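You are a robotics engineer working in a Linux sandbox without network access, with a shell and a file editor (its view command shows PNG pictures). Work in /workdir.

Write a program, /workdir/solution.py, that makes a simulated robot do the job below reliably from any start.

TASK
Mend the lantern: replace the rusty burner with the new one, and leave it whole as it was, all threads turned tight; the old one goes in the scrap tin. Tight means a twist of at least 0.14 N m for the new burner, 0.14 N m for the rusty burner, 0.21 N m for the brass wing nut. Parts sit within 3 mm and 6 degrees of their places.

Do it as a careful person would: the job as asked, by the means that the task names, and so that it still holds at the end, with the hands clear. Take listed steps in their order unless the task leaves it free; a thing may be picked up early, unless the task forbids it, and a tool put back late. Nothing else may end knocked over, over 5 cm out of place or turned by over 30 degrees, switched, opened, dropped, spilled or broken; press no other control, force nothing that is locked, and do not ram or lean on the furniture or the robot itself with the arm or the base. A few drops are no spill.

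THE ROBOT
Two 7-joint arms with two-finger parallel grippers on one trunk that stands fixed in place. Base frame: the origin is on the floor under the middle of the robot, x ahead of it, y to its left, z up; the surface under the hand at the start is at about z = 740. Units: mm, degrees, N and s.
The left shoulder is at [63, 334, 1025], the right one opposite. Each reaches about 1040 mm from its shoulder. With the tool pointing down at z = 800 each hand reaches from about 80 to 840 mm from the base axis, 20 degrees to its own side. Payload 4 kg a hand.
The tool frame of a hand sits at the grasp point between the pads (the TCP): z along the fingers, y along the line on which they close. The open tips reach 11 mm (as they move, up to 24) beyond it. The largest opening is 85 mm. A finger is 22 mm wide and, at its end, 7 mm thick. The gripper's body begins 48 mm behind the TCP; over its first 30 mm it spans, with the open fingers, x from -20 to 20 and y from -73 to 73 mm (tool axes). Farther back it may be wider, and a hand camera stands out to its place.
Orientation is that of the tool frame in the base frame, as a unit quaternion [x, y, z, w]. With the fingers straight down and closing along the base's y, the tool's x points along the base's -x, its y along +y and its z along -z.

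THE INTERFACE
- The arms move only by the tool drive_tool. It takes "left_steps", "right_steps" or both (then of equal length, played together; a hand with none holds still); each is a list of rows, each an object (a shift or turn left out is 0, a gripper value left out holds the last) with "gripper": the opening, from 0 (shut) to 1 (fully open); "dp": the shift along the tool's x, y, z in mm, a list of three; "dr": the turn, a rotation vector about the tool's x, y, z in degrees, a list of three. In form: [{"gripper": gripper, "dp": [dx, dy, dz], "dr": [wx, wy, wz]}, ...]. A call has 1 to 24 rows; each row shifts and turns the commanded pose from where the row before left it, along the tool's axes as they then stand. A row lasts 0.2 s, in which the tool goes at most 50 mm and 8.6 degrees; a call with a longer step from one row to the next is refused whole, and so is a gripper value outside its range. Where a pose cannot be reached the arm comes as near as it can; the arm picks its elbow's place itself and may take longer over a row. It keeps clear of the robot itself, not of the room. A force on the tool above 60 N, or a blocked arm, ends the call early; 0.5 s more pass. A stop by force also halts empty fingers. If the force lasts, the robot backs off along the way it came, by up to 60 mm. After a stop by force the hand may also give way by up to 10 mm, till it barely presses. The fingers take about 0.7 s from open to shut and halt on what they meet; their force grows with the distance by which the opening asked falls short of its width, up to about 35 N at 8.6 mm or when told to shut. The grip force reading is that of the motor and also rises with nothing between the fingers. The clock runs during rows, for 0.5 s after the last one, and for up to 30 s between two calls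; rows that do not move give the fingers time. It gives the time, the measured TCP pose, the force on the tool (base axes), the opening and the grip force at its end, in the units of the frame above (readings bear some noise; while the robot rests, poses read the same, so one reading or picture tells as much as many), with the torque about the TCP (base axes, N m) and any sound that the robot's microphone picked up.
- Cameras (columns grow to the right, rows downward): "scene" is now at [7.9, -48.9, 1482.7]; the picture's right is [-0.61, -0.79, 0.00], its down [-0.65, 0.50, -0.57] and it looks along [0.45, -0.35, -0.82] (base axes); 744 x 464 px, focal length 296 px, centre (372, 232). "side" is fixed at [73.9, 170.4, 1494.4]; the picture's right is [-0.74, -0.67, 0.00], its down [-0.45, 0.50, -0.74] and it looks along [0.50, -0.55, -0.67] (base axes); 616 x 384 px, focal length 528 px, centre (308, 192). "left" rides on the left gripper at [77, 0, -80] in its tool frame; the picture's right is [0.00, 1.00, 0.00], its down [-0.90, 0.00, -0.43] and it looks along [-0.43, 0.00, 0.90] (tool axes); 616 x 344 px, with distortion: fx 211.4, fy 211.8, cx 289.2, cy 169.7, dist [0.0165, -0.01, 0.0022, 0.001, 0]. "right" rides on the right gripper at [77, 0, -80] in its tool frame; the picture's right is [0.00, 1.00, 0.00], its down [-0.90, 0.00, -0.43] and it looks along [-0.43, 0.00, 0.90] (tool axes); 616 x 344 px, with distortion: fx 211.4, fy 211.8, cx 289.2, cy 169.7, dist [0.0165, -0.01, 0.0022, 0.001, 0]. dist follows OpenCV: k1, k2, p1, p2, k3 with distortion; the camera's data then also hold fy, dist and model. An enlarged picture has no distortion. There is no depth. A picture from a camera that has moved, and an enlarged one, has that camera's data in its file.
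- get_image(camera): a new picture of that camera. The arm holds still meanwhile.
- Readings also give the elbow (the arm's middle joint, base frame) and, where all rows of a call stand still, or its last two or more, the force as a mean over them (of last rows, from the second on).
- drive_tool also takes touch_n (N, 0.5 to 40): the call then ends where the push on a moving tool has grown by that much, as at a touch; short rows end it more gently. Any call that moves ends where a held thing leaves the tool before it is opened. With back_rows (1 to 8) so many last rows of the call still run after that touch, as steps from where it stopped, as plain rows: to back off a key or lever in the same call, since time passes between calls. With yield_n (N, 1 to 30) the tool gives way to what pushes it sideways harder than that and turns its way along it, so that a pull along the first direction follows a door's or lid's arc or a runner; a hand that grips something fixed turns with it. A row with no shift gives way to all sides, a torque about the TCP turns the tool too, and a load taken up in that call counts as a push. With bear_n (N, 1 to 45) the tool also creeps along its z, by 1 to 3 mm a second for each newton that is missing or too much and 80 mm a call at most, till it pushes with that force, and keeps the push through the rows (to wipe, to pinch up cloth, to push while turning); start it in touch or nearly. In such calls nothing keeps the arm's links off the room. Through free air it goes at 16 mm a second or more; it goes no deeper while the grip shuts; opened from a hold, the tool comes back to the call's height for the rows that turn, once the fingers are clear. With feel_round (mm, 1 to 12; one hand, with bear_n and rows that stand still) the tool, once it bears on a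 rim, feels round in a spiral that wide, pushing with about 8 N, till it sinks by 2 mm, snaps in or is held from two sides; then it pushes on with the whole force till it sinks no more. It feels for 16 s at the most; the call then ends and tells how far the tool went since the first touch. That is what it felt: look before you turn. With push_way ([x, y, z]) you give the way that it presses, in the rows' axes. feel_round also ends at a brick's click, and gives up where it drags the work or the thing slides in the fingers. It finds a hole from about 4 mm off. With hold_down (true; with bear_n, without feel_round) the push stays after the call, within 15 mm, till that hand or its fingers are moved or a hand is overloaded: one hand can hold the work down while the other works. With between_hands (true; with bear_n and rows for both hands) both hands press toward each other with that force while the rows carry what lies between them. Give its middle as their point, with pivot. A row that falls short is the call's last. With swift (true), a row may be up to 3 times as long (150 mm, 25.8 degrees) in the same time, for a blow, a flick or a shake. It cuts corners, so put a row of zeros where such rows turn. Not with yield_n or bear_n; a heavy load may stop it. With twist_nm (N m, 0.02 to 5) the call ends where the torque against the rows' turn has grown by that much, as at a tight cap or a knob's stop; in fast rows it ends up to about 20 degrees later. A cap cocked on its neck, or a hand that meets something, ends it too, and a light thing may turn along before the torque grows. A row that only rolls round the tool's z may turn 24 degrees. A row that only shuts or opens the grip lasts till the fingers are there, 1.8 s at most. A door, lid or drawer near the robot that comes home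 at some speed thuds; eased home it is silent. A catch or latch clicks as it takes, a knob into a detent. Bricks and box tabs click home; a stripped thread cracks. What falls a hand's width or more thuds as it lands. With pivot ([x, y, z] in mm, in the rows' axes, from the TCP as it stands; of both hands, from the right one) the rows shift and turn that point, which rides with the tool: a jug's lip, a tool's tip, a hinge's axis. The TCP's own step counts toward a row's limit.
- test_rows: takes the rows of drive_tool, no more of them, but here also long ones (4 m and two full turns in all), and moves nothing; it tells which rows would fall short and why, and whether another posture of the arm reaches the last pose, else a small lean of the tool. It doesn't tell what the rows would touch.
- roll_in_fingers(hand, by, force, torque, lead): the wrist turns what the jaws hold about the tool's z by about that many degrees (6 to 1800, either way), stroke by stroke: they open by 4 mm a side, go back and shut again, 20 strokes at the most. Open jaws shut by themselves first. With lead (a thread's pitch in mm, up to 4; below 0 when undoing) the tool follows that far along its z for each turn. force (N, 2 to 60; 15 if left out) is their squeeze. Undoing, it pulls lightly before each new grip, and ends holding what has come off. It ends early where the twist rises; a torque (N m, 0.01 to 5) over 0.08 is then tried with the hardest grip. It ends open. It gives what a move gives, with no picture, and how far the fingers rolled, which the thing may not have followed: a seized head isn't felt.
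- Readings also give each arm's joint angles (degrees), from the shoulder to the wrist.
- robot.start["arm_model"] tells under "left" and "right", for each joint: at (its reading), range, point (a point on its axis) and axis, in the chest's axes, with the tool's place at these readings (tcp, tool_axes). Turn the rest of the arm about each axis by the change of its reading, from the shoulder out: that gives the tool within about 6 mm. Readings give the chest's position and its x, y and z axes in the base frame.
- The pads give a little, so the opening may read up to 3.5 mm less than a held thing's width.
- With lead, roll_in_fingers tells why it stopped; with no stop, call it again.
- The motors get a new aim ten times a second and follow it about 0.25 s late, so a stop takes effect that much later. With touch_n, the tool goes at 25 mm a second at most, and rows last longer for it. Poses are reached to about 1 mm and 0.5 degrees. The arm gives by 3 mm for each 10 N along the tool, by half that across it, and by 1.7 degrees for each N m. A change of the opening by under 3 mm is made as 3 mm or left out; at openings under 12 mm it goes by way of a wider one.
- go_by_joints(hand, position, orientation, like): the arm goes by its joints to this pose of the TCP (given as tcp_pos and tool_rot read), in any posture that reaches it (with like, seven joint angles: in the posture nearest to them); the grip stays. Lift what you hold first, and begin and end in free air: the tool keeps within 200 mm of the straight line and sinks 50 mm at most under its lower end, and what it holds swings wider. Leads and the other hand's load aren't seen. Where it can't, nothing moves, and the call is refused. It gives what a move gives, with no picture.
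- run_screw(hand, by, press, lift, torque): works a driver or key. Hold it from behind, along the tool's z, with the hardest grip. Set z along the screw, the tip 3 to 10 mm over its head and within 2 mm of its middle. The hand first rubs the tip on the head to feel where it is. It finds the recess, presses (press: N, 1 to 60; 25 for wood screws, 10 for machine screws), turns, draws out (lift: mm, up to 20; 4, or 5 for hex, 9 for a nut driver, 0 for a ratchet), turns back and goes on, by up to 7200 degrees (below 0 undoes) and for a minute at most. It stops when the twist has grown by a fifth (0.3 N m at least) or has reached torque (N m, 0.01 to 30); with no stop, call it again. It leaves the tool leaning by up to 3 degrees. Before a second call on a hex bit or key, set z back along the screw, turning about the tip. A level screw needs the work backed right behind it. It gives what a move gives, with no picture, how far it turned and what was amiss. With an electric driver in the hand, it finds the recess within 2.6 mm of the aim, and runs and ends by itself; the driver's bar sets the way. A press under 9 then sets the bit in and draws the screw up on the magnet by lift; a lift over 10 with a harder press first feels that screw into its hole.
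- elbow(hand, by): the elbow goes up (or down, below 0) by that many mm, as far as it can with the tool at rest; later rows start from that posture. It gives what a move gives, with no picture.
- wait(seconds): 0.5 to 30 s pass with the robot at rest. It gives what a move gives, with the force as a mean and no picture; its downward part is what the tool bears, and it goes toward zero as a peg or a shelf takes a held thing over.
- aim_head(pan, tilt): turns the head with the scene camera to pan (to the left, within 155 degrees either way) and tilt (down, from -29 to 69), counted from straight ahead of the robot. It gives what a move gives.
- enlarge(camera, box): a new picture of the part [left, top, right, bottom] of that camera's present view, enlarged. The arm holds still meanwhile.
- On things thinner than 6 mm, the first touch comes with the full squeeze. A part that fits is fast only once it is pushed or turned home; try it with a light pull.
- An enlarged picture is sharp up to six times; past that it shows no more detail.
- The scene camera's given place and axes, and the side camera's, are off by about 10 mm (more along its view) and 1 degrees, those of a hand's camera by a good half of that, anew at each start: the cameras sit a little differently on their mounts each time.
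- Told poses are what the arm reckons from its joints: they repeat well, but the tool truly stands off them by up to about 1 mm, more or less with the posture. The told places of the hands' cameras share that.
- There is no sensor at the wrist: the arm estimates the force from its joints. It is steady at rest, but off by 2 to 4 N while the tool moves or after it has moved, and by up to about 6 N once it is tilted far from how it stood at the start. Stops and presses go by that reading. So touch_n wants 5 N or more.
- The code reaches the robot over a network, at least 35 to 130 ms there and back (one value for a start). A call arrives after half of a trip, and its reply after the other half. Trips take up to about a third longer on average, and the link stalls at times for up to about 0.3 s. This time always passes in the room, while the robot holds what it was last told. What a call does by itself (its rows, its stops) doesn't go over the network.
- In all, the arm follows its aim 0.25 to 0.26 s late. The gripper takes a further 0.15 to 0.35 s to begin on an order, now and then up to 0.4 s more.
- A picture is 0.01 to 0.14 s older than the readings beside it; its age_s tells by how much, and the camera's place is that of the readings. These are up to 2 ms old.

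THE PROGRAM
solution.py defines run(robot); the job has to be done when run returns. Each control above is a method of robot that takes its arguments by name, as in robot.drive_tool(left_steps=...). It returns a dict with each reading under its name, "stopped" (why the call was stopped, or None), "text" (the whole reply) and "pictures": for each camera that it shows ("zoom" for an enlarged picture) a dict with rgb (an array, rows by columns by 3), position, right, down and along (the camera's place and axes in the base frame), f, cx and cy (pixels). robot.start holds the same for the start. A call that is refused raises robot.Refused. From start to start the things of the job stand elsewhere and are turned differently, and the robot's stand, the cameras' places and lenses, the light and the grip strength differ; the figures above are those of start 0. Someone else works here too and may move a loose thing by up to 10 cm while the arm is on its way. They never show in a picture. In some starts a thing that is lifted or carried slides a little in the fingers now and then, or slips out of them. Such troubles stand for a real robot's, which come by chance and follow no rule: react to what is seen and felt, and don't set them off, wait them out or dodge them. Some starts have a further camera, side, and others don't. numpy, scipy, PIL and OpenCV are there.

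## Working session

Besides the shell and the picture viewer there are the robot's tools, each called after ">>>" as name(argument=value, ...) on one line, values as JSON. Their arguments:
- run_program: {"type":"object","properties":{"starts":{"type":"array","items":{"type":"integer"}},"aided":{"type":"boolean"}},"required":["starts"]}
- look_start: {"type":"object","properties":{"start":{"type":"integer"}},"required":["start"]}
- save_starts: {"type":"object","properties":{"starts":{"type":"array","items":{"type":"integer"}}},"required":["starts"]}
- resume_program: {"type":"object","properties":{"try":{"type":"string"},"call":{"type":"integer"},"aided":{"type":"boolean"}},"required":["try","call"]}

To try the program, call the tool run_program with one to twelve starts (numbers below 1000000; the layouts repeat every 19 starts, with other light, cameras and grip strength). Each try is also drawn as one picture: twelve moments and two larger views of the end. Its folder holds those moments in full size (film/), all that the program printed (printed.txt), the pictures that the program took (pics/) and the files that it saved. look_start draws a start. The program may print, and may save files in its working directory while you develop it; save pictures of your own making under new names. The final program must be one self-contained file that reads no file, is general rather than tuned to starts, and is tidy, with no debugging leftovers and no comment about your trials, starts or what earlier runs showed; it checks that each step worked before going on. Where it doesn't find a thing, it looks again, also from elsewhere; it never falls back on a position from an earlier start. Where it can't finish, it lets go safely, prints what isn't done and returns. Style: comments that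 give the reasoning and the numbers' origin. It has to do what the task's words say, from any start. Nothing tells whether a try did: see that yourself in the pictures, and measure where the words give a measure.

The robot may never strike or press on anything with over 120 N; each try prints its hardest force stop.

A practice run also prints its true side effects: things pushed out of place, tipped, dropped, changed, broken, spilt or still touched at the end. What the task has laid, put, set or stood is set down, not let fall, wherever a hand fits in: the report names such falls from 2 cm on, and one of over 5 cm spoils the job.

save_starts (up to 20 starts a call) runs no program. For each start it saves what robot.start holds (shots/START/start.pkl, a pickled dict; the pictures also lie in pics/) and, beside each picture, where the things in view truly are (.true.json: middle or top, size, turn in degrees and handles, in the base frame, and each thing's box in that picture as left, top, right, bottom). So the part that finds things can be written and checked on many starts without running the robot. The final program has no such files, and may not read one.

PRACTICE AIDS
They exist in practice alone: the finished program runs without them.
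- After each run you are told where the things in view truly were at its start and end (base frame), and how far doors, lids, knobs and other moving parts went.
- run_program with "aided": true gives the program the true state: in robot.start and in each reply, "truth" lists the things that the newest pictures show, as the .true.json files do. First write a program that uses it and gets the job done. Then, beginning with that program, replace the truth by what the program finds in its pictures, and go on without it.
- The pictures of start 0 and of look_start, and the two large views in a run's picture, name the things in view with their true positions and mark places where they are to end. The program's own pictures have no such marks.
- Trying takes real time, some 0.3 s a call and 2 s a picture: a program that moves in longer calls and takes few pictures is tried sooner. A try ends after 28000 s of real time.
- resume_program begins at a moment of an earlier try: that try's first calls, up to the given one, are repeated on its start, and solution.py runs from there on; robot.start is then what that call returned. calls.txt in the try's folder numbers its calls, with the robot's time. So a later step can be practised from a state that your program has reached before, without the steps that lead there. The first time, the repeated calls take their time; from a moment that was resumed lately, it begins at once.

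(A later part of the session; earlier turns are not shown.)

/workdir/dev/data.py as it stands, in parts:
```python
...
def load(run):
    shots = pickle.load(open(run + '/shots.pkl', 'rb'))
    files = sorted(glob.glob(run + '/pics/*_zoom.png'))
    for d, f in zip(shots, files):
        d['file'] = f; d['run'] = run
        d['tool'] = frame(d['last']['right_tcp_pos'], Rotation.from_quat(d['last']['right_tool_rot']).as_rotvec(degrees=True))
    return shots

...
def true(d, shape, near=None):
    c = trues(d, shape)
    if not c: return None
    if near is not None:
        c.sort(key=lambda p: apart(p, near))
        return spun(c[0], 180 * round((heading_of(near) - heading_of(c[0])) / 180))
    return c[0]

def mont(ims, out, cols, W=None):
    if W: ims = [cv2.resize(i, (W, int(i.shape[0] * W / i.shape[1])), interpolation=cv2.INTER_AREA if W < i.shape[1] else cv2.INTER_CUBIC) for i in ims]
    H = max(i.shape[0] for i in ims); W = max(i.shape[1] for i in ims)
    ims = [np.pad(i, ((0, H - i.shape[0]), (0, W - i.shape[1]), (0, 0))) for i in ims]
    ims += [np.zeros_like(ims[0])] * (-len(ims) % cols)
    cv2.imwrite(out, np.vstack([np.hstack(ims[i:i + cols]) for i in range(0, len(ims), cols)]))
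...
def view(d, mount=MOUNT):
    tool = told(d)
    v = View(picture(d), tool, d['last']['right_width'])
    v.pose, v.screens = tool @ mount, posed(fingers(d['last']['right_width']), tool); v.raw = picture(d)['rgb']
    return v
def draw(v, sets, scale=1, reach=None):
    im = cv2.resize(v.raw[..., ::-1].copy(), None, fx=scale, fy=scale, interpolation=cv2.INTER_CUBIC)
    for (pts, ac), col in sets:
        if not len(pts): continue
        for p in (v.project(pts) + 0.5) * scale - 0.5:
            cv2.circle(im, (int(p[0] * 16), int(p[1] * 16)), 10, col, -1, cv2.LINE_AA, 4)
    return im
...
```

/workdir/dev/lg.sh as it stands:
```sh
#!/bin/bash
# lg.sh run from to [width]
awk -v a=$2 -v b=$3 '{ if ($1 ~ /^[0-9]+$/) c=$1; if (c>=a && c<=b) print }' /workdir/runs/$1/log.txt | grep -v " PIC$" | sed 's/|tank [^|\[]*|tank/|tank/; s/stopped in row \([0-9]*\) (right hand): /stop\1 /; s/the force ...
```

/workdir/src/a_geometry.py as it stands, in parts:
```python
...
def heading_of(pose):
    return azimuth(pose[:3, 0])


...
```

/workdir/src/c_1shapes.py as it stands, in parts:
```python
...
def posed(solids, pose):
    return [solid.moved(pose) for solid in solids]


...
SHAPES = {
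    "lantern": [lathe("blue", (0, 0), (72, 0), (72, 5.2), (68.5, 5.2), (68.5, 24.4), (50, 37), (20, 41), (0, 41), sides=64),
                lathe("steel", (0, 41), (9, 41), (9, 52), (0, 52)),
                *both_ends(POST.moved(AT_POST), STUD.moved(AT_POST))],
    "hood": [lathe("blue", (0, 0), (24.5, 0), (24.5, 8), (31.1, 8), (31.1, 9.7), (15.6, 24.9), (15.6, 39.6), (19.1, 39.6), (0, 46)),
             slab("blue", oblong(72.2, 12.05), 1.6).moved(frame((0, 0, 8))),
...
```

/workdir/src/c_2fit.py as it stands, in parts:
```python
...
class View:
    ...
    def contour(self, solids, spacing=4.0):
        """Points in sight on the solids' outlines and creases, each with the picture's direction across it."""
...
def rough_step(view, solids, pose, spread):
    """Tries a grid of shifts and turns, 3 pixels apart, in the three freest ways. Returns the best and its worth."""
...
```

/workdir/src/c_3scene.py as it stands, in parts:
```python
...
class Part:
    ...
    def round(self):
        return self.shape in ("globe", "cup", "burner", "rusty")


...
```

```bash
cd /workdir; dev/lg.sh 037_start5 340 470 170 | grep -v "screw_home/stroke_back R16" | head -120
```

```text
340 t685 pick_up/close_on R6 [370.7 -111.1 766.3] b-46 F[0 -1 1] Tz-0.02 w31.2 J-44,-131 e1318 L32 |nut 372 -110 750 y-45 t0 |tank 542 -142 820 y-15 t0 
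341 t686 pick_up/close_on/shut R1 [371.2 -111.2 766.5] b-46 F[0 -2 3] Tz-0.03 w14.0 J-44,-131 e1318 L32 |nut 371 -111 750 y-45 t1 |tank 542 -142 820 y-15 t0 
342 t687 pick_up R3 [371.1 -111.5 775.9] b-46 F[1 -1 0] Tz0.07 w14.0 J-45,-130 e1324 L32 |nut 371 -111 759 y-45 t1 |tank 542 -142 820 y-15 t0 
343 t693 refit/put_on/travel R24 [478.0 -126.2 943.7] b127 F[-1 -0 -3] Tz0.21 w14.0 J-95,49 e1221 L32 |nut 479 -127 927 y128 t1 |tank 542 -142 820 y-15 t0 
344 t694 refit/put_on/travel R1 [483.6 -126.6 943.1] b135 F[-1 -1 -0] Tz0.23 w14.0 J-96,57 e1215 L32 |nut 484 -127 926 y135 t1 |tank 542 -142 820 y-15 t0 
   # fit put_on/in_hand near nut r0.63 at [484.2 -126.9 922.2] d[-0.2 -0.6 -0.4 | 0.0 -1.1 1.0] err 0.2 0.1 h1.0 (t1 z916)
   # fit put_on/in_hand near nut r0.60 at [484.3 -127.0 922.1] d[-0.3 -0.6 -0.5 | 0.0 -0.1 1.0] err 0.3 0.0 h1.0 (t1 z916)
   # fit put_on/seat lantern r0.51 at [542.2 -142.0 740.0] d[0.0 0.6 -0.0 | 0.0 0.0 0.0] err 0.2 -0.0 h0.3 (t0 z740)
   # fit put_on/seat lantern r0.45 at [485.0 -127.3 886.0] d[1.0 -0.3 0.0 | -0.0 -0.0 -0.0] err -57.0 14.7 h0.3 (t0 z740)
348 t696 refit/put_on R4 [483.9 -127.0 933.6] b135 F[-1 -1 0] Tz0.30 w14.0 J-95,57 e1211 L32 |nut 484 -127 917 y135 t1 |tank 542 -142 820 y-15 t0 
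349 t699 refit/put_on R11 [483.8 -126.8 917.6] b135 F[-1 -0 -1] Tz0.09 w14.0 J-95,56 e1200 L32 |nut 484 -127 901 y136 t0 |tank 542 -142 820 y-14 t0 ['stop11 touch
350 t702 refit/screw_home/turn R8 [484.4 -127.3 917.2] b-45 F[1 -2 -1] Tz0.02 w14.0 J37,-51 e1380 L32 |nut 484 -127 900 y-44 t0 |tank 542 -142 820 y-14 t0 
352 t710 refit/screw_home/turn R8 [484.2 -127.6 916.3] b-45 F[0 -3 0] Tz0.17 w14.0 J40,-49 e1377 L32 |nut 484 -127 900 y137 t0 |tank 542 -142 820 y-14 t0 
354 t718 refit/screw_home/turn R8 [484.3 -127.5 916.4] b-45 F[1 -1 0] Tz0.13 w14.0 J43,-48 e1374 L33 |nut 484 -127 900 y-42 t0 |tank 542 -142 820 y-14 t0 
356 t726 refit/screw_home/turn R8 [483.8 -127.0 916.1] b-45 F[1 -2 -0] Tz0.24 w14.0 J46,-46 e1370 L32 |nut 484 -127 899 y140 t0 |tank 542 -142 820 y-14 t0 
358 t734 refit/screw_home/turn R8 [484.3 -127.3 915.4] b-45 F[1 -2 0] Tz0.19 w14.0 J49,-44 e1366 L32 |nut 484 -127 899 y-38 t0 |tank 542 -142 820 y-14 t0 
360 t743 refit/screw_home/turn R8 [484.5 -127.5 914.9] b-45 F[1 -1 -1] Tz0.14 w12.8 J52,-42 e1362 L32 |nut 484 -127 898 y157 t0 |tank 542 -142 820 y-14 t0 
362 t751 refit/screw_home/turn R8 [484.2 -127.6 914.2] b-45 F[2 -2 0] Tz0.19 w12.8 J55,-40 e1357 L32 |nut 484 -127 898 y-23 t0 |tank 542 -142 820 y-14 t0 
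364 t761 refit/screw_home/turn R8 [484.0 -127.6 914.5] b-45 F[0 -0 1] Tz0.22 w12.8 J58,-39 e1352 L32 |nut 484 -127 898 y157 t0 |tank 542 -142 820 y-14 t0 
366 t769 refit/screw_home/turn R8 [484.3 -127.6 914.2] b-45 F[0 -1 1] Tz0.11 w12.8 J61,-37 e1345 L32 |nut 484 -127 897 y-23 t0 |tank 542 -142 820 y-14 t0 
368 t778 refit/screw_home/turn R8 [484.2 -127.6 913.7] b-45 F[2 -3 -0] Tz0.32 w12.8 J64,-35 e1339 L32 |nut 484 -127 897 y157 t0 |tank 542 -142 820 y-14 t0 
370 t786 refit/screw_home/turn R8 [483.6 -127.1 913.0] b-45 F[1 -2 -1] Tz0.23 w12.8 J67,-33 e1331 L32 |nut 484 -127 896 y-23 t0 |tank 542 -142 820 y-15 t0 
372 t795 refit/screw_home/turn R19 [483.7 -127.1 912.7] b-45 F[-2 -1 -1] Tz0.35 w12.8 J-22,-82 e1385 L32 |nut 484 -127 896 y157 t0 |tank 542 -142 820 y-15 t0 
374 t803 refit/screw_home/turn R19 [483.6 -127.7 913.0] b80 F[1 -1 -1] Tz0.07 w12.8 J-64,17 e1325 L32 |nut 484 -127 896 y101 t0 |tank 542 -142 820 y-15 t0 ['stop7 the tor
375 t805 refit/screw_home/turn R3 [483.7 -127.4 913.0] b66 F[-2 -3 -1] Tz0.63 w13.2 J-60,6 e1333 L32 |nut 484 -127 896 y91 t0 |tank 542 -142 820 y-15 t0 
376 t806 refit/screw_home/open R1 [484.3 -127.4 913.2] b66 F[-1 -1 -1] Tz0.24 w23.2 J-60,6 e1333 L32 |nut 484 -127 896 y91 t0 |tank 542 -142 820 y-15 t0 
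377 t807 refit/clear_of R3 [483.7 -127.3 940.1] b66 F[-1 -1 -1] Tz0.17 w23.2 J-61,8 e1343 L32 |nut 484 -127 896 y91 t0 |tank 542 -142 820 y-15 t0 
378 t810 refit/lift_elbow Relbow [483.5 -127.1 939.9] b66 F[-0 0 -0] Tz0.34 w23.2 J-5,38 e1398 L32 |nut 484 -127 896 y91 t0 |tank 542 -142 820 y-15 t0 
   # fit measure_fitted/on_bench lantern r0.51 at [542.2 -142.5 740.0] d[0.1 -0.5 0.0 | 0.0 0.0 0.0] err 0.2 -0.5 h0.3 (t0 z740)
   # fit measure_fitted/on_lantern near nut r0.58 at [483.8 -127.4 885.5] d[-0.3 -0.2 -0.5 | -0.0 -0.0 -74.5] err -0.2 -0.4 h-0.1 (t0 z886)
381 t815 pick_up/travel R15 [372.6 -222.1 793.9] b-15 F[-1 0 -0] Tz0.09 w31.2 J8,-26 e1391 L32 |nut 372 -220 750 y-15 t0 |tank 542 -142 820 y-15 t0 
   # fit confirm/on_bench far nut r0.63 at [372.1 -220.3 740.0] d[0.1 0.1 -0.0 | 0.0 -0.0 0.0] err 0.1 -0.3 h-0.3 (t0 z740)
383 t816 pick_up/close_on R1 [372.6 -221.9 794.1] b-15 F[-1 0 -0] Tz0.09 w31.2 J8,-26 e1391 L32 |nut 372 -220 750 y-15 t0 |tank 542 -142 820 y-15 t0 
384 t818 pick_up/close_on R6 [372.1 -222.0 766.3] b-15 F[-0 -0 -0] Tz0.09 w31.2 J6,-25 e1374 L32 |nut 372 -220 750 y-15 t0 |tank 542 -142 820 y-15 t0 
385 t819 pick_up/close_on/shut R1 [372.8 -222.2 766.7] b-15 F[-0 0 0] Tz0.10 w14.0 J6,-25 e1375 L32 |nut 372 -222 750 y-15 t0 |tank 542 -142 820 y-15 t0 
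386 t820 pick_up R3 [372.8 -222.6 777.5] b-15 F[-0 -2 -2] Tz0.20 w14.0 J7,-25 e1382 L32 |nut 371 -222 761 y-15 t0 |tank 542 -142 820 y-15 t0 
387 t826 refit/put_on/travel R22 [600.2 -154.2 944.2] b136 F[-3 -1 -0] Tz0.01 w14.0 J-35,102 e1330 L31 |nut 602 -155 927 y135 t0 |tank 542 -142 820 y-15 t0 
   # fit put_on/in_hand far nut r0.26 at [599.8 -156.0 922.0] d[0.3 -0.1 -1.5 | 0.0 -0.6 8.5] err -1.2 -1.0 h9.2 (t0 z917)
   # TROUBLE refit/put_on/_trouble: ('the far wing nut has shifted in the fingers',)
389 t831 park/set_down/travel R23 [371.1 -224.2 777.5] b-14 F[-0 -2 0] Tz0.20 w14.0 J6,-26 e1382 L32 |nut 370 -224 761 y-15 t0 |tank 542 -142 820 y-15 t0 
390 t832 set_down/travel/arrive R1 [371.3 -221.7 776.4] b-15 F[0 -1 -1] Tz0.19 w14.0 J6,-26 e1381 L32 |nut 370 -221 759 y-16 t0 |tank 542 -142 820 y-15 t0 
   # fit set_down/in_hand far nut r0.24 at [370.8 -219.9 754.3] d[0.2 -0.1 -1.4 | 0.0 0.5 8.3] err 0.8 1.1 h9.0 (t0 z750)
392 t833 recover/park/set_down R2 [371.6 -221.8 772.2] b-15 F[-2 0 1] Tz0.17 w14.0 J6,-26 e1378 L32 |nut 370 -221 755 y-16 t0 |tank 542 -142 820 y-15 t0 
393 t835 recover/park/set_down R7 [371.3 -221.4 766.7] b-15 F[-1 -1 0] Tz0.19 w14.0 J5,-26 e1375 L32 |nut 370 -221 750 y-16 t0 |tank 542 -142 820 y-15 t0 ['stop6 touch
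394 t836 set_down/let_go/open R1 [371.0 -221.3 767.0] b-15 F[-1 -1 0] Tz0.19 w26.8 J5,-26 e1375 L32 |nut 369 -221 750 y-16 t0 |tank 542 -142 820 y-15 t0 
395 t837 recover/park/set_down R2 [371.0 -221.5 793.7] b-15 F[-0 -1 -2] Tz0.06 w26.8 J7,-27 e1392 L32 |nut 369 -221 750 y-16 t0 |tank 542 -142 820 y-15 t0 
   # fit confirm/on_bench far nut r0.64 at [369.4 -221.4 740.0] d[-0.6 -2.2 -0.0 | 0.0 -0.0 -0.7] err 0.4 -0.4 h-0.0 (t0 z740)
397 t839 pick_up/travel R3 [369.7 -221.2 793.6] b-16 F[-1 -2 -2] Tz0.14 w30.8 J6,-27 e1392 L31 |nut 369 -221 750 y-16 t0 |tank 542 -142 820 y-15 t0 
   # fit confirm/on_bench far nut r0.63 at [369.3 -221.4 740.0] d[-0.1 -0.0 -0.0 | 0.0 -0.0 -0.1] err 0.3 -0.4 h-0.1 (t0 z740)
399 t841 pick_up/close_on R1 [369.7 -221.3 793.5] b-16 F[-1 -2 -2] Tz0.15 w30.8 J6,-27 e1392 L31 |nut 369 -221 750 y-16 t0 |tank 542 -142 820 y-15 t0 
400 t843 pick_up/close_on R6 [369.8 -221.3 766.7] b-16 F[-3 -0 -2] Tz0.23 w30.8 J5,-26 e1376 L31 |nut 369 -221 750 y-16 t0 |tank 542 -142 820 y-15 t0 
401 t844 pick_up/close_on/shut R1 [369.5 -221.2 766.2] b-16 F[-2 0 -1] Tz0.26 w14.0 J5,-26 e1375 L31 |nut 370 -221 750 y-16 t0 |tank 542 -142 820 y-15 t0 
402 t845 pick_up R3 [369.7 -220.8 776.2] b-16 F[-1 -2 -1] Tz0.20 w14.0 J5,-26 e1382 L31 |nut 370 -221 760 y-16 t0 |tank 542 -142 820 y-15 t0 
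403 t850 refit/put_on/travel R22 [600.3 -158.4 943.6] b135 F[-1 -1 -0] Tz0.08 w14.0 J-36,101 e1328 L31 |nut 601 -158 927 y136 t0 |tank 542 -142 820 y-15 t0 
   # fit put_on/in_hand far nut r0.61 at [600.6 -158.4 923.4] d[-0.1 0.0 -0.0 | -0.0 -1.1 0.2] err -0.4 -0.4 h0.2 (t0 z917)
   # fit put_on/in_hand far nut r0.60 at [600.6 -158.4 923.3] d[-0.2 0.0 -0.1 | 0.0 -0.1 0.2] err -0.4 -0.4 h0.3 (t0 z917)
   # fit put_on/seat lantern r0.53 at [542.3 -142.7 740.0] d[0.2 -0.2 0.0 | 0.0 0.0 0.1] err 0.3 -0.7 h0.4 (t0 z740)
   # fit put_on/seat lantern r0.41 at [600.9 -158.0 886.0] d[0.6 -0.0 0.0 | -0.0 -0.0 -0.0] err 58.9 -16.0 h0.4 (t0 z740)
407 t852 refit/put_on R4 [600.7 -158.7 933.1] b135 F[0 -2 -0] Tz0.09 w14.0 J-35,101 e1326 L31 |nut 601 -159 917 y136 t0 |tank 542 -142 820 y-15 t0 
408 t855 refit/put_on R11 [600.8 -159.0 916.9] b135 F[-0 -3 -1] Tz0.12 w14.0 J-35,100 e1321 L32 |nut 601 -159 901 y136 t0 |tank 543 -145 820 y-14 t0 ['stop11 touch
409 t858 refit/screw_home/turn R8 [600.9 -159.2 916.6] b-45 F[2 -4 2] Tz0.15 w14.0 J64,-32 e1279 L32 |nut 601 -159 900 y-44 t0 |tank 543 -145 820 y-14 t0 
411 t867 refit/screw_home/turn R8 [602.5 -160.8 916.9] b-45 F[2 -3 -1] Tz0.21 w14.0 J66,-31 e1273 L32 |nut 601 -159 901 y136 t1 |tank 543 -145 820 y-14 t0 
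413 t876 refit/screw_home/turn R8 [602.9 -162.5 917.6] b-45 F[2 -4 -1] Tz0.14 w14.0 J68,-30 e1267 L31 |nut 601 -160 901 y-42 t1 |tank 543 -146 821 y-15 t1 
415 t886 refit/screw_home/turn R8 [602.7 -162.0 918.4] b-45 F[3 -6 1] Tz0.13 w14.0 J70,-29 e1261 L33 |nut 600 -159 903 y141 t2 |tank 543 -146 822 y-15 t2 
417 t895 refit/screw_home/turn R8 [603.9 -163.5 920.7] b-45 F[3 -9 4] Tz0.15 w13.2 J73,-28 e1256 L32 |nut 599 -158 905 y-25 t4 |tank 542 -147 824 y-16 t4 
   # TROUBLE screw_home/stroke_back/_trouble: ('lost the grip on the far wing nut',)
419 t903 recover/let_go/open R1 [599.4 -157.5 914.5] b135 F[-2 -1 0] Tz0.19 w22.8 J-62,87 e1272 L15 |nut 614 -171 899 y-46 t0 |tank 554 -163 820 y-8 t0 
420 t904 recover/clear_of R3 [599.9 -157.4 942.1] b135 F[-1 -1 -1] Tz0.17 w22.8 J-62,88 e1282 L16 |nut 614 -171 899 y-46 t0 |tank 554 -163 820 y-8 t0 
421 t909 recover/go_over/travel R21 [600.6 -157.6 939.8] b-15 F[-3 -0 -2] Tz0.13 w22.8 J-30,-46 e1333 L15 |nut 614 -171 899 y-46 t0 |tank 554 -163 820 y-8 t0 
   # fit measure_fitted/on_bench lantern r0.20 at [543.8 -143.5 740.0] d[1.6 -0.4 -0.0 | 0.0 0.0 -0.8] err -10.2 19.5 h-7.3 (t0 z740)
   # fit measure_fitted/on_bench lantern r0.51 at [553.9 -163.7 740.0] d[16.5 -17.4 -0.0 | 0.0 0.0 6.5] err -0.1 -0.7 h-0.1 (t0 z740)
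   # fit measure_fitted/on_lantern far nut r0.58 at [612.9 -171.4 888.1] d[-0.5 0.7 2.1 | -0.0 -0.0 -38.1] err -1.1 -0.4 h-0.2 (t0 z889)
425 t911 keep_hold/release_hold R2 [599.7 -157.8 979.7] b-15 F[-0 -1 -1] Tz0.04 w22.8 J-30,-45 e1343 L16 |nut 614 -171 899 y-46 t0 |tank 554 -163 820 y-8 t0 
426 t913 keep_hold/release_hold L7 [526.7 -74.2 797.5] b100 F[0 0 2] Tz0.07 w0.0 J-21,-12 e1238 L2 |burner 554 -163 802 y71 t0 |tank 554 -163 820 y-8 t0 
427 t914 keep_hold/release_hold L3 [520.4 -35.3 824.3] b100 F[1 -1 3] Tz-0.07 w0.0 J-20,-15 e1267 L3 |burner 554 -163 802 y71 t0 |tank 554 -163 820 y-8 t0 
428 t916 keep_hold/release_hold/withdraw_left L4 [511.1 21.3 906.4] b99 F[1 1 2] Tz-0.11 w0.0 J-19,-30 e1337 L2 |nut 495 -155 896 y98 t0 |tank 554 -163 820 y-8 t0 
429 t918 keep_hold/release_hold/withdraw_left L8 [430.8 255.3 1058.8] b101 F[1 -0 0] Tz0.00 w0.0 J30,-107 e1437 L0 |bracket 510 342 802 y-90 t0 |tank 554 -163 820 y-8 t0 
430 t919 release_hold/withdraw_left/lift_elbow Lelbow [430.6 254.8 1058.6] b100 F[0 -0 0] Tz0.05 w0.0 J30,-107 e1437 L0 |bracket 510 342 802 y-90 t0 |tank 554 -163 820 y-
431 t921 keep_hold/hold_down/travel R5 [554.3 -163.8 978.2] b-38 F[-0 0 -0] Tz0.08 w70.4 J-25,-68 e1375 L0 |hood 554 -164 913 y-8 t0 |tank 554 -163 820 y-8 t0 
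432 t924 keep_hold/hold_down L8 [529.6 -23.7 946.7] b102 F[0 2 2] Tz-0.03 w0.0 J-21,-48 e1356 L2 |nut 495 -155 896 y98 t0 |tank 554 -163 820 y-8 t0 
433 t925 keep_hold/hold_down/lift_elbow Lelbow [529.4 -24.2 946.7] b102 F[-0 1 2] Tz0.03 w0.0 J-11,-46 e1362 L2 |nut 495 -155 896 y98 t0 |tank 554 -163 820 y-8 t0 
434 t926 keep_hold/hold_down L5 [527.2 -20.7 837.2] b102 F[0 0 5] Tz0.15 w0.0 J-12,-24 e1290 L5 |cup 554 -163 805 y-7 t0 |tank 554 -163 820 y-8 t0 
435 t928 keep_hold/hold_down/arrive L3 [529.0 -22.5 869.7] b100 F[0 0 4] Tz-0.05 w0.0 J-13,-26 e1310 L4 |globe 556 -163 842 y-6 t0 |tank 554 -163 820 y-8 t0 
   # fit hold_down/on_bench lantern r0.55 at [554.4 -164.1 740.0] d[0.5 -0.2 -0.0 | 0.0 0.0 0.3] err 0.4 -1.1 h0.2 (t0 z740)
437 t929 keep_hold/hold_down L5 [544.0 -102.3 811.0] b100 F[-1 0 3] Tz0.07 w0.0 J-14,-20 e1251 L3 |burner 554 -163 802 y71 t0 |tank 554 -163 820 y-8 t0 
438 t932 keep_hold/hold_down L11 [543.8 -101.7 798.2] b100 F[-1 1 5] Tz0.12 w0.0 J-14,-18 e1241 L5 |burner 554 -163 802 y71 t0 |tank 554 -163 820 y-8 t0 ['stopped in row 
439 t934 keep_hold/hold_down L5 [544.8 -102.7 797.4] b98 F[-7 9 31] Tz0.02 w0.0 J-14,-16 e1233 L31 |burner 555 -165 802 y71 t0 |tank 555 -165 820 y-8 t0 
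440 t935 keep_hold/hold_down L3 [544.6 -102.6 797.3] b98 F[-2 4 30] Tz0.07 w0.0 J-14,-15 e1232 L30 |burner 555 -165 802 y71 t0 |tank 555 -165 820 y-8 t0 
441 t936 take_off/lift_elbow Relbow [553.4 -163.7 978.1] b-38 F[-0 -1 0] Tz0.09 w70.4 J-15,-63 e1379 L32 |hood 555 -165 913 y-8 t0 |tank 555 -165 820 y-8 t0 
442 t938 take_off/go_over/travel R6 [614.1 -172.0 941.1] b-8 F[1 0 0] Tz0.16 w23.2 J-20,-33 e1335 L32 |nut 615 -173 899 y-46 t0 |tank 555 -165 820 y-8 t0 
   # fit measure_fitted/on_bench lantern r0.55 at [555.2 -165.5 740.0] d[0.9 -1.3 -0.0 | 0.0 0.0 -0.2] err 0.2 -0.5 h0.0 (t0 z740)
   # fit measure_fitted/on_lantern far nut r0.38 at [614.7 -172.6 889.7] d[-0.1 1.2 3.7 | -0.0 -0.0 -60.8] err -0.3 0.4 h-22.8 (t0 z889)
445 t941 take_off R6 [614.1 -172.6 939.9] b111 F[-1 -0 -3] Tz0.15 w23.2 J-63,67 e1273 L32 |nut 615 -173 899 y-46 t0 |tank 555 -165 820 y-8 t0 
446 t942 take_off/close_on R1 [614.2 -172.9 942.6] b111 F[-1 0 -1] Tz0.09 w23.2 J-63,67 e1274 L32 |nut 615 -173 899 y-46 t0 |tank 555 -165 820 y-8 t0 
447 t943 take_off/close_on R6 [613.9 -172.6 914.9] b111 F[-1 -0 -0] Tz0.26 w23.2 J-62,66 e1266 L32 |nut 615 -173 899 y-46 t0 |tank 555 -165 820 y-8 t0 
448 t945 take_off/close_on/shut R1 [614.4 -172.9 915.4] b111 F[0 0 -2] Tz0.26 w12.8 J-62,66 e1266 L32 |nut 614 -173 899 y-46 t0 |tank 555 -165 820 y-8 t0 
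449 t946 take_off/unscrew/turn R3 [614.0 -173.0 915.5] b142 F[-2 -2 -1] Tz0.14 w12.8 J-68,94 e1250 L32 |nut 615 -173 899 y-15 t0 |tank 555 -165 820 y-8 t0 
450 t952 take_off/unscrew/stroke_back R16 [615.0 -173.2 916.1] b-38 F[-2 -2 0] Tz0.16 w12.8 J65,-23 e1267 L32 |nut 615 -173 899 y-15 t0 |tank 555 -165 820 y-8 t0 
451 t955 take_off/unscrew/turn R8 [614.1 -172.6 916.5] b142 F[-3 1 -0] Tz0.08 w12.8 J-70,94 e1244 L32 |nut 615 -173 899 y164 t0 |tank 555 -165 820 y-8 t0 
452 t960 take_off/unscrew/stroke_back R16 [614.5 -172.8 916.4] b-38 F[-1 -1 0] Tz0.02 w12.8 J63,-24 e1272 L32 |nut 615 -173 899 y164 t0 |tank 555 -165 820 y-8 t0 
453 t963 take_off/unscrew/turn R8 [614.6 -172.8 916.8] b142 F[-3 1 0] Tz0.01 w12.8 J-72,93 e1238 L32 |nut 615 -173 900 y-16 t0 |tank 555 -165 820 y-8 t0 
454 t969 take_off/unscrew/stroke_back R16 [614.2 -172.6 917.0] b-38 F[-1 -1 0] Tz0.28 w12.8 J61,-25 e1278 L32 |nut 615 -173 900 y-16 t0 |tank 555 -165 820 y-8 t0 
455 t972 take_off/unscrew/turn R8 [614.9 -172.9 917.4] b141 F[3 -1 -1] Tz0.15 w12.8 J-74,91 e1234 L32 |nut 615 -173 900 y163 t0 |tank 555 -165 820 y-8 t0 
456 t978 take_off/unscrew/stroke_back R16 [614.0 -172.5 917.3] b-38 F[0 0 0] Tz0.27 w12.8 J59,-26 e1282 L32 |nut 615 -173 900 y164 t0 |tank 555 -165 820 y-8 t0 
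457 t981 take_off/unscrew/turn R8 [615.1 -173.4 917.7] b142 F[-0 -2 -0] Tz0.10 w12.8 J-75,91 e1229 L32 |nut 615 -173 900 y-17 t0 |tank 555 -165 820 y-8 t0 
458 t986 take_off/unscrew/stroke_back R16 [614.1 -172.5 918.1] b-38 F[0 -0 2] Tz0.18 w13.2 J57,-27 e1287 L32 |nut 615 -173 900 y-17 t0 |tank 555 -165 820 y-8 t0 
459 t989 take_off/unscrew/turn R8 [615.0 -173.4 919.0] b142 F[-1 -2 0] Tz0.20 w12.8 J-77,91 e1223 L32 |nut 615 -173 901 y163 t1 |tank 555 -165 820 y-8 t0 
460 t990 take_off/unscrew/comes_free R4 [614.5 -172.8 925.2] b142 F[0 -1 -2] Tz0.11 w12.8 J-77,91 e1227 L32 |nut 614 -172 908 y163 t0 |tank 555 -165 820 y-8 t0 
461 t992 take_off/unscrew R3 [614.0 -172.5 939.5] b142 F[-2 -1 -3] Tz0.12 w12.8 J-77,92 e1234 L32 |nut 614 -172 922 y163 t1 |tank 555 -165 820 y-8 t0 
462 t994 refit/put_on/travel R2 [614.3 -174.3 943.5] b142 F[-2 -1 -2] Tz0.04 w12.8 J-77,92 e1236 L32 |nut 614 -174 926 y163 t1 |tank 555 -165 820 y-8 t0 
   # fit put_on/in_hand far nut r0.53 at [614.3 -174.0 921.6] d[0.1 -0.3 -1.4 | -0.0 -1.2 21.0] err 0.3 0.0 h-0.2 (t1 z916)
   # fit put_on/in_hand far nut r0.52 at [614.4 -174.1 921.3] d[-0.1 -0.3 -1.7 | -0.0 -0.0 21.1] err 0.4 -0.1 h-0.2 (t1 z916)
   # fit put_on/seat lantern r0.52 at [555.9 -165.5 740.0] d[0.8 0.1 -0.0 | -0.0 0.0 0.2] err 0.9 -0.5 h0.2 (t0 z740)
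   # fit put_on/seat lantern r0.41 at [615.9 -173.8 886.0] d[0.5 -0.1 0.0 | 0.0 0.0 -0.0] err 60.9 -8.8 h0.2 (t0 z740)
466 t996 refit/put_on R3 [614.8 -173.8 934.8] b142 F[-1 -2 0] Tz0.08 w12.8 J-77,92 e1232 L32 |nut 615 -173 917 y163 t1 |tank 555 -165 820 y-8 t0 
467 t999 refit/put_on R11 [615.0 -173.6 918.3] b142 F[-3 -0 0] Tz0.09 w12.8 J-77,91 e1224 L32 |nut 615 -173 901 y163 t0 |tank 555 -165 820 y-8 t0 ['stop11 touch
468 t1002 refit/screw_home/turn R8 [614.3 -173.1 918.1] b-38 F[-3 -0 -0] Tz0.14 w12.8 J58,-26 e1287 L31 |nut 615 -173 900 y-16 t0 |tank 555 -165 820 y-8 t0 
470 t1010 refit/screw_home/turn R8 [613.7 -172.6 917.7] b-39 F[-6 -2 -0] Tz-0.07 w12.8 J60,-25 e1282 L32 |nut 615 -173 900 y163 t0 |tank 555 -165 820 y-8 t0 
```

```bash
cd /workdir; dev/lg.sh 037_start1 428 460 260; grep -h "on_lantern.*nut r0.[34]" runs/037*/log.txt
```

```text
   # fit confirm/on_bench far nut r0.67 at [369.5 -222.6 740.0] d[-0.2 0.0 -0.0 | 0.0 -0.0 -0.0] err 0.5 -0.6 h-0.3 (t0 z740)
429 t861 pick_up/close_on R1 [369.0 -223.5 793.5] b-15 F[0 2 1] Tz-0.01 w31.0 J-1,-36 e1392 L32 |nut 369 -222 750 y165 t0 |tank 538 -143 820 y162 t0 
430 t862 pick_up/close_on R6 [368.8 -224.2 766.1] b-15 F[0 2 -1] Tz-0.06 w31.0 J-1,-36 e1375 L32 |nut 369 -222 750 y165 t0 |tank 538 -143 820 y162 t0 
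431 t864 pick_up/close_on/shut R1 [369.3 -224.3 766.5] b-15 F[0 2 -0] Tz-0.02 w14.0 J-1,-36 e1375 L32 |nut 369 -224 750 y165 t1 |tank 538 -143 820 y162 t0 
432 t865 pick_up R3 [369.2 -223.9 776.5] b-15 F[-0 1 0] Tz-0.25 w14.0 J-1,-36 e1382 L32 |nut 368 -224 760 y165 t1 |tank 538 -143 820 y162 t0 
433 t867 refit/put_on/travel R22 [447.6 -248.1 832.1] b28 F[1 2 -0] Tz-0.16 w0.0 J-16,3 e1387 L32 |nut 417 -239 750 y-168 t0 |tank 538 -143 820 y162 t0 ['stop7 the held thing left the tool; the commanded pose is now the measured ']
   # TROUBLE put_on/travel/_trouble: ('the part slipped out of the fingers',)
434 t868 recover/let_go/open R1 [447.3 -248.0 832.1] b28 F[1 2 -0] Tz-0.14 w22.7 J-16,3 e1387 L32 |nut 417 -239 750 y-168 t0 |tank 538 -143 820 y162 t0 
435 t870 recover/clear_of R3 [447.1 -247.9 858.6] b28 F[-1 1 -1] Tz-0.08 w22.7 J-17,4 e1398 L32 |nut 417 -239 750 y-168 t0 |tank 538 -143 820 y162 t0 
436 t871 recover/search R3 [447.4 -247.5 939.7] b28 F[-1 0 0] Tz-0.30 w22.7 J-19,8 e1421 L32 |nut 481 -125 896 y-84 t0 |tank 538 -143 820 y162 t0 
437 t874 recover/search/open R1 [447.8 -247.0 939.7] b28 F[0 1 0] Tz-0.19 w85.3 J-19,8 e1421 L32 |nut 481 -125 896 y-84 t0 |tank 538 -143 820 y162 t0 
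439 t876 recover/search/travel R7 [418.0 -241.2 813.7] b0 F[-0 1 1] Tz-0.20 w85.3 J-10,-24 e1390 L32 |nut 417 -239 750 y-168 t0 |tank 538 -143 820 y162 t0 
   # fit search/on_bench far nut r0.63 at [417.6 -239.6 740.0] d[-0.4 0.4 -0.0 | 0.0 -0.0 12.5] err 0.6 -0.6 h0.5 (t0 z740)
441 t878 pick_up/travel R2 [417.9 -240.8 794.0] b13 F[1 -0 -0] Tz-0.09 w31.0 J-12,-16 e1378 L32 |nut 417 -239 750 y-168 t0 |tank 538 -143 820 y162 t0 
   # fit confirm/on_bench far nut r0.63 at [417.2 -239.5 740.0] d[-0.3 0.3 -0.0 | 0.0 -0.0 -0.2] err 0.2 -0.5 h0.2 (t0 z740)
443 t880 pick_up/close_on R1 [417.5 -240.6 793.0] b13 F[2 0 0] Tz-0.15 w31.0 J-12,-16 e1378 L32 |nut 417 -239 750 y-168 t0 |tank 538 -143 820 y162 t0 
444 t881 pick_up/close_on R6 [416.8 -241.0 766.2] b13 F[1 1 2] Tz-0.02 w31.0 J-10,-17 e1363 L32 |nut 417 -239 750 y-168 t0 |tank 538 -143 820 y162 t0 
445 t883 pick_up/close_on/shut R1 [417.6 -241.1 766.5] b13 F[0 1 1] Tz0.01 w14.0 J-10,-17 e1363 L32 |nut 417 -241 750 y-168 t0 |tank 538 -143 820 y162 t0 
446 t884 pick_up R3 [417.1 -241.3 776.0] b13 F[-1 2 1] Tz-0.26 w14.0 J-11,-16 e1369 L32 |nut 417 -241 759 y-168 t0 |tank 538 -143 820 y162 t0 
447 t888 refit/put_on/travel R18 [597.1 -159.3 941.9] b132 F[0 0 0] Tz-0.05 w14.0 J-47,92 e1315 L32 |nut 597 -159 925 y-48 t0 |tank 538 -143 820 y162 t0 
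   # fit put_on/in_hand far nut r0.25 at [595.5 -160.5 919.4] d[0.2 0.1 -2.0 | -0.0 -2.8 -8.7] err -1.5 -1.5 h-8.2 (t0 z916)
   # TROUBLE refit/put_on/_trouble: ('the far wing nut has shifted in the fingers',)
449 t894 park/set_down/travel R23 [369.1 -223.4 776.4] b-15 F[0 1 1] Tz-0.09 w12.2 J-3,-40 e1381 L32 |nut 367 -223 750 y144 t5 |tank 538 -143 820 y162 t0 
   # fit set_down/in_hand far nut r0.23 at [370.1 -221.9 751.4] d[0.5 0.1 -4.4 | -0.0 -1.5 -4.8] err 3.1 1.1 h15.6 (t0 z740)
451 t895 recover/park/set_down R2 [369.3 -223.3 776.2] b-14 F[-2 1 12] Tz-0.08 w3.2 J-3,-40 e1381 L32 |nut 367 -223 750 y166 t0 |tank 538 -143 820 y162 t0 
452 t896 recover/park/set_down R8 [369.9 -223.7 776.3] b-15 F[1 1 1] Tz-0.11 w3.2 J-3,-40 e1381 L32 |nut 368 -223 750 y166 t0 |tank 538 -143 820 y162 t0 ['stop3 touch
453 t897 recover/park/set_down R2 [369.1 -221.1 781.4] b-15 F[-0 2 0] Tz-0.14 w3.2 J-4,-40 e1383 L32 |nut 367 -221 755 y165 t1 |tank 538 -143 820 y162 t0 
   # TROUBLE park/set_down/_trouble: ('the far wing nut does not come to rest',)
454 t898 park/set_down/travel R1 [368.8 -221.7 776.5] b-15 F[1 1 1] Tz-0.08 w3.2 J-3,-40 e1380 L32 |nut 366 -221 750 y165 t1 |tank 538 -143 820 y162 t0 
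   # fit set_down/in_hand far nut r0.32 at [369.8 -220.2 751.7] d[0.6 0.1 -4.3 | 0.0 3.7 -7.7] err 3.8 0.8 h-7.7 (t1 z740)
456 t899 recover/park/set_down R2 [369.2 -221.7 776.4] b-15 F[-2 0 11] Tz-0.08 w3.2 J-3,-40 e1380 L32 |nut 367 -221 750 y165 t1 |tank 538 -143 820 y162 t0 
457 t900 recover/park/set_down R7 [369.6 -221.6 776.3] b-15 F[-1 1 2] Tz-0.03 w3.2 J-3,-40 e1380 L32 |nut 367 -221 750 y165 t1 |tank 538 -143 820 y162 t0 ['stop3 touch
458 t901 recover/park/set_down R2 [369.0 -221.6 781.9] b-15 F[-0 1 1] Tz-0.05 w3.2 J-4,-40 e1385 L32 |nut 367 -221 755 y165 t0 |tank 538 -143 820 y162 t0 
   # TROUBLE park/set_down/_trouble: ('the far wing nut does not come to rest',)
459 t903 stand_clear/release_hold R7 [368.1 -222.5 979.5] b-15 F[0 0 -2] Tz-0.13 w3.2 J-6,-35 e1442 L32 |nut 366 -222 953 y165 t0 |tank 538 -143 820 y162 t0 
460 t905 stand_clear/release_hold L7 [526.0 -75.8 811.4] b100 F[3 -0 1] Tz-0.41 w0.0 J-14,-16 e1258 L1 |cup 539 -142 805 y166 t0 |tank 538 -143 820 y162 t0 
   # fit measure_fitted/on_lantern near nut r0.36 at [481.0 -124.8 885.8] d[-0.4 -0.5 -0.2 | -0.0 -0.0 -90.5] err 0.0 0.2 h-24.1 (t0 z886)
   # fit measure_fitted/on_lantern far nut r0.38 at [614.7 -172.6 889.7] d[-0.1 1.2 3.7 | -0.0 -0.0 -60.8] err -0.3 0.4 h-22.8 (t0 z889)
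   # fit measure_fitted/on_lantern near nut r0.35 at [482.4 -126.7 886.0] d[-0.8 -0.3 0.0 | 0.0 0.0 -77.1] err -0.6 0.3 h-9.7 (t0 z886)
   # fit measure_fitted/on_lantern far nut r0.41 at [596.0 -167.6 886.0] d[-0.3 -0.3 -0.0 | 0.0 0.0 -86.7] err -0.0 0.4 h-3.8 (t0 z886)
```

```bash
cd /workdir; cat > tmp/t_nut.py <<'E'
import sys; sys.path.insert(0,'dev')
from data import *
ims=[]
for run in sorted(glob.glob('runs/037*')):
    for d in load(run):
        for name,pose,rating,where,guesses,spread in d['fits']:
            if where=='on_lantern' and 'nut' in name and rating<0.5:
                v=view(d,d['mount'])
                t=true(d,'nut',pose)
                print(run,d['call'],name,rating,heading_of(pose),heading_of(t),heading_of(d['tool']),v.size)
                S=SHAPES['nut']
                for g in guesses:
                    st,w=rough_step(v,S,g,np.array(spread,float)); print('  %.0f: %.2f'%(heading_of(g),w),st.round(1))
                ims.append(draw(v,[(v.contour(posed(S,pose)),(0,0,255)),(v.contour(posed(S,t)),(0,255,0))],1))
mont(ims,'tmp/o.png',2,600)
E
python tmp/t_nut.py | head -60
```

```text
runs/037_start1 411 near nut 0.35585387279711045 -108.12851366360027 -84.0 71.3556957918958 [616 346]
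  -108: 0.46 [ 0.  -0.4  0.7 -0.  -0.  -0. ]
  -93: 0.46 [ 0.5 -0.4  0.  -0.  -0.  -0. ]
  -78: 0.43 [ 0.5 -0.9 -0.8 -0.  -0.  -0. ]
  -63: 0.41 [-0.9  0.   1.6 -0.  -0.  -0. ]
  -48: 0.38 [ 0.  -0.9 -0.8 -0.  -0.  -0. ]
  -33: 0.39 [-0.4  0.   0.7 -0.  -0.  -0. ]
  -18: 0.40 [-0.4  0.   0.7 -0.  -0.  -0. ]
  -3: 0.39 [ 0.   0.5  1.4 -0.  -0.  -0. ]
  12: 0.36 [-0.4  0.   0.  -0.  -0.  -0. ]
  27: 0.35 [-0.9 -0.4 -0.8 -0.  -0.  -0. ]
  42: 0.35 [ 0.   0.4  0.8 -0.  -0.  -0. ]
  57: 0.37 [-1.   0.  -0.8 -0.  -0.  -0. ]
runs/037_start5 444 far nut 0.37511724945743313 -68.75634745970723 -46.0 -7.910067391706635 [616 346]
  -98: 0.48 [-1.  -0.6  3.1 -0.  -0.  -0. ]
  -83: 0.49 [-1.   0.   3.1 -0.  -0.  -0. ]
  -68: 0.52 [-1.   0.6  4.2 -0.  -0.  -0. ]
  -53: 0.51 [-0.5  1.2  5.  -0.  -0.  -0. ]
  -38: 0.48 [-0.6  1.   3.8 -0.  -0.  -0. ]
  -23: 0.46 [ 0.   1.   4.2 -0.  -0.  -0. ]
  -8: 0.44 [-0.6  1.   3.1 -0.  -0.  -0. ]
  7: 0.42 [-0.6  1.5  2.1 -0.  -0.  -0. ]
  22: 0.39 [ 0.   1.5  2.5 -0.  -0.  -0. ]
  37: 0.40 [ 1.   1.2  3.8 -0.  -0.  -0. ]
  52: 0.43 [ 0.   1.8  1.  -0.  -0.  -0. ]
  67: 0.42 [ 1.   0.   4.2 -0.  -0.  -0. ]
runs/037_start7 370 near nut 0.3535109126009369 -92.65778873032463 -83.0 72.0220095389975 [616 346]
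  -106: 0.41 [ 0.  -0.8  0.8 -0.  -0.  -0. ]
  -91: 0.43 [ 1.  -1.1 -1.6 -0.  -0.  -0. ]
  -76: 0.42 [-0.9 -0.4  1.6 -0.  -0.  -0. ]
  -61: 0.44 [-0.4 -0.9  0.  -0.  -0.  -0. ]
  -46: 0.38 [ 0.  -1.3 -1.6 -0.  -0.  -0. ]
  -31: 0.38 [-0.9  0.   0.7 -0.  -0.  -0. ]
  -16: 0.38 [-0.9  0.5  1.4 -0.  -0.  -0. ]
  -1: 0.38 [-0.9  0.   0.  -0.  -0.  -0. ]
  14: 0.35 [-0.9  0.   0.  -0.  -0.  -0. ]
  29: 0.33 [-0.9  0.4  0.  -0.  -0.  -0. ]
  44: 0.35 [-0.5  0.4  0.  -0.  -0.  -0. ]
  59: 0.37 [-0.5  0.8  0.  -0.  -0.  -0. ]
runs/037_start7 415 far nut 0.4107630444187575 -104.80164808227238 -101.0 53.13037763502908 [616 346]
  -108: 0.45 [ 0.5 -0.4  0.  -0.  -0.  -0. ]
  -93: 0.43 [ 0.  -0.4  0.  -0.  -0.  -0. ]
  -78: 0.39 [ 0.  -0.5  0.  -0.  -0.  -0. ]
  -63: 0.39 [ 0.  -0.5  0.  -0.  -0.  -0. ]
  -48: 0.38 [-0.4  0.5  1.6 -0.  -0.  -0. ]
  -33: 0.40 [-0.4  0.5  1.6 -0.  -0.  -0. ]
  -18: 0.41 [ 0.   0.5  1.6 -0.  -0.  -0. ]
  -3: 0.39 [ 0.   0.   0.8 -0.  -0.  -0. ]
  12: 0.35 [ 0.5  0.5  1.6 -0.  -0.  -0. ]
  27: 0.37 [-0.5  0.   0.  -0.  -0.  -0. ]
  42: 0.39 [-1.   0.  -0.8 -0.  -0.  -0. ]
  57: 0.43 [-0.6  0.4 -0.8 -0.  -0.  -0. ]
```

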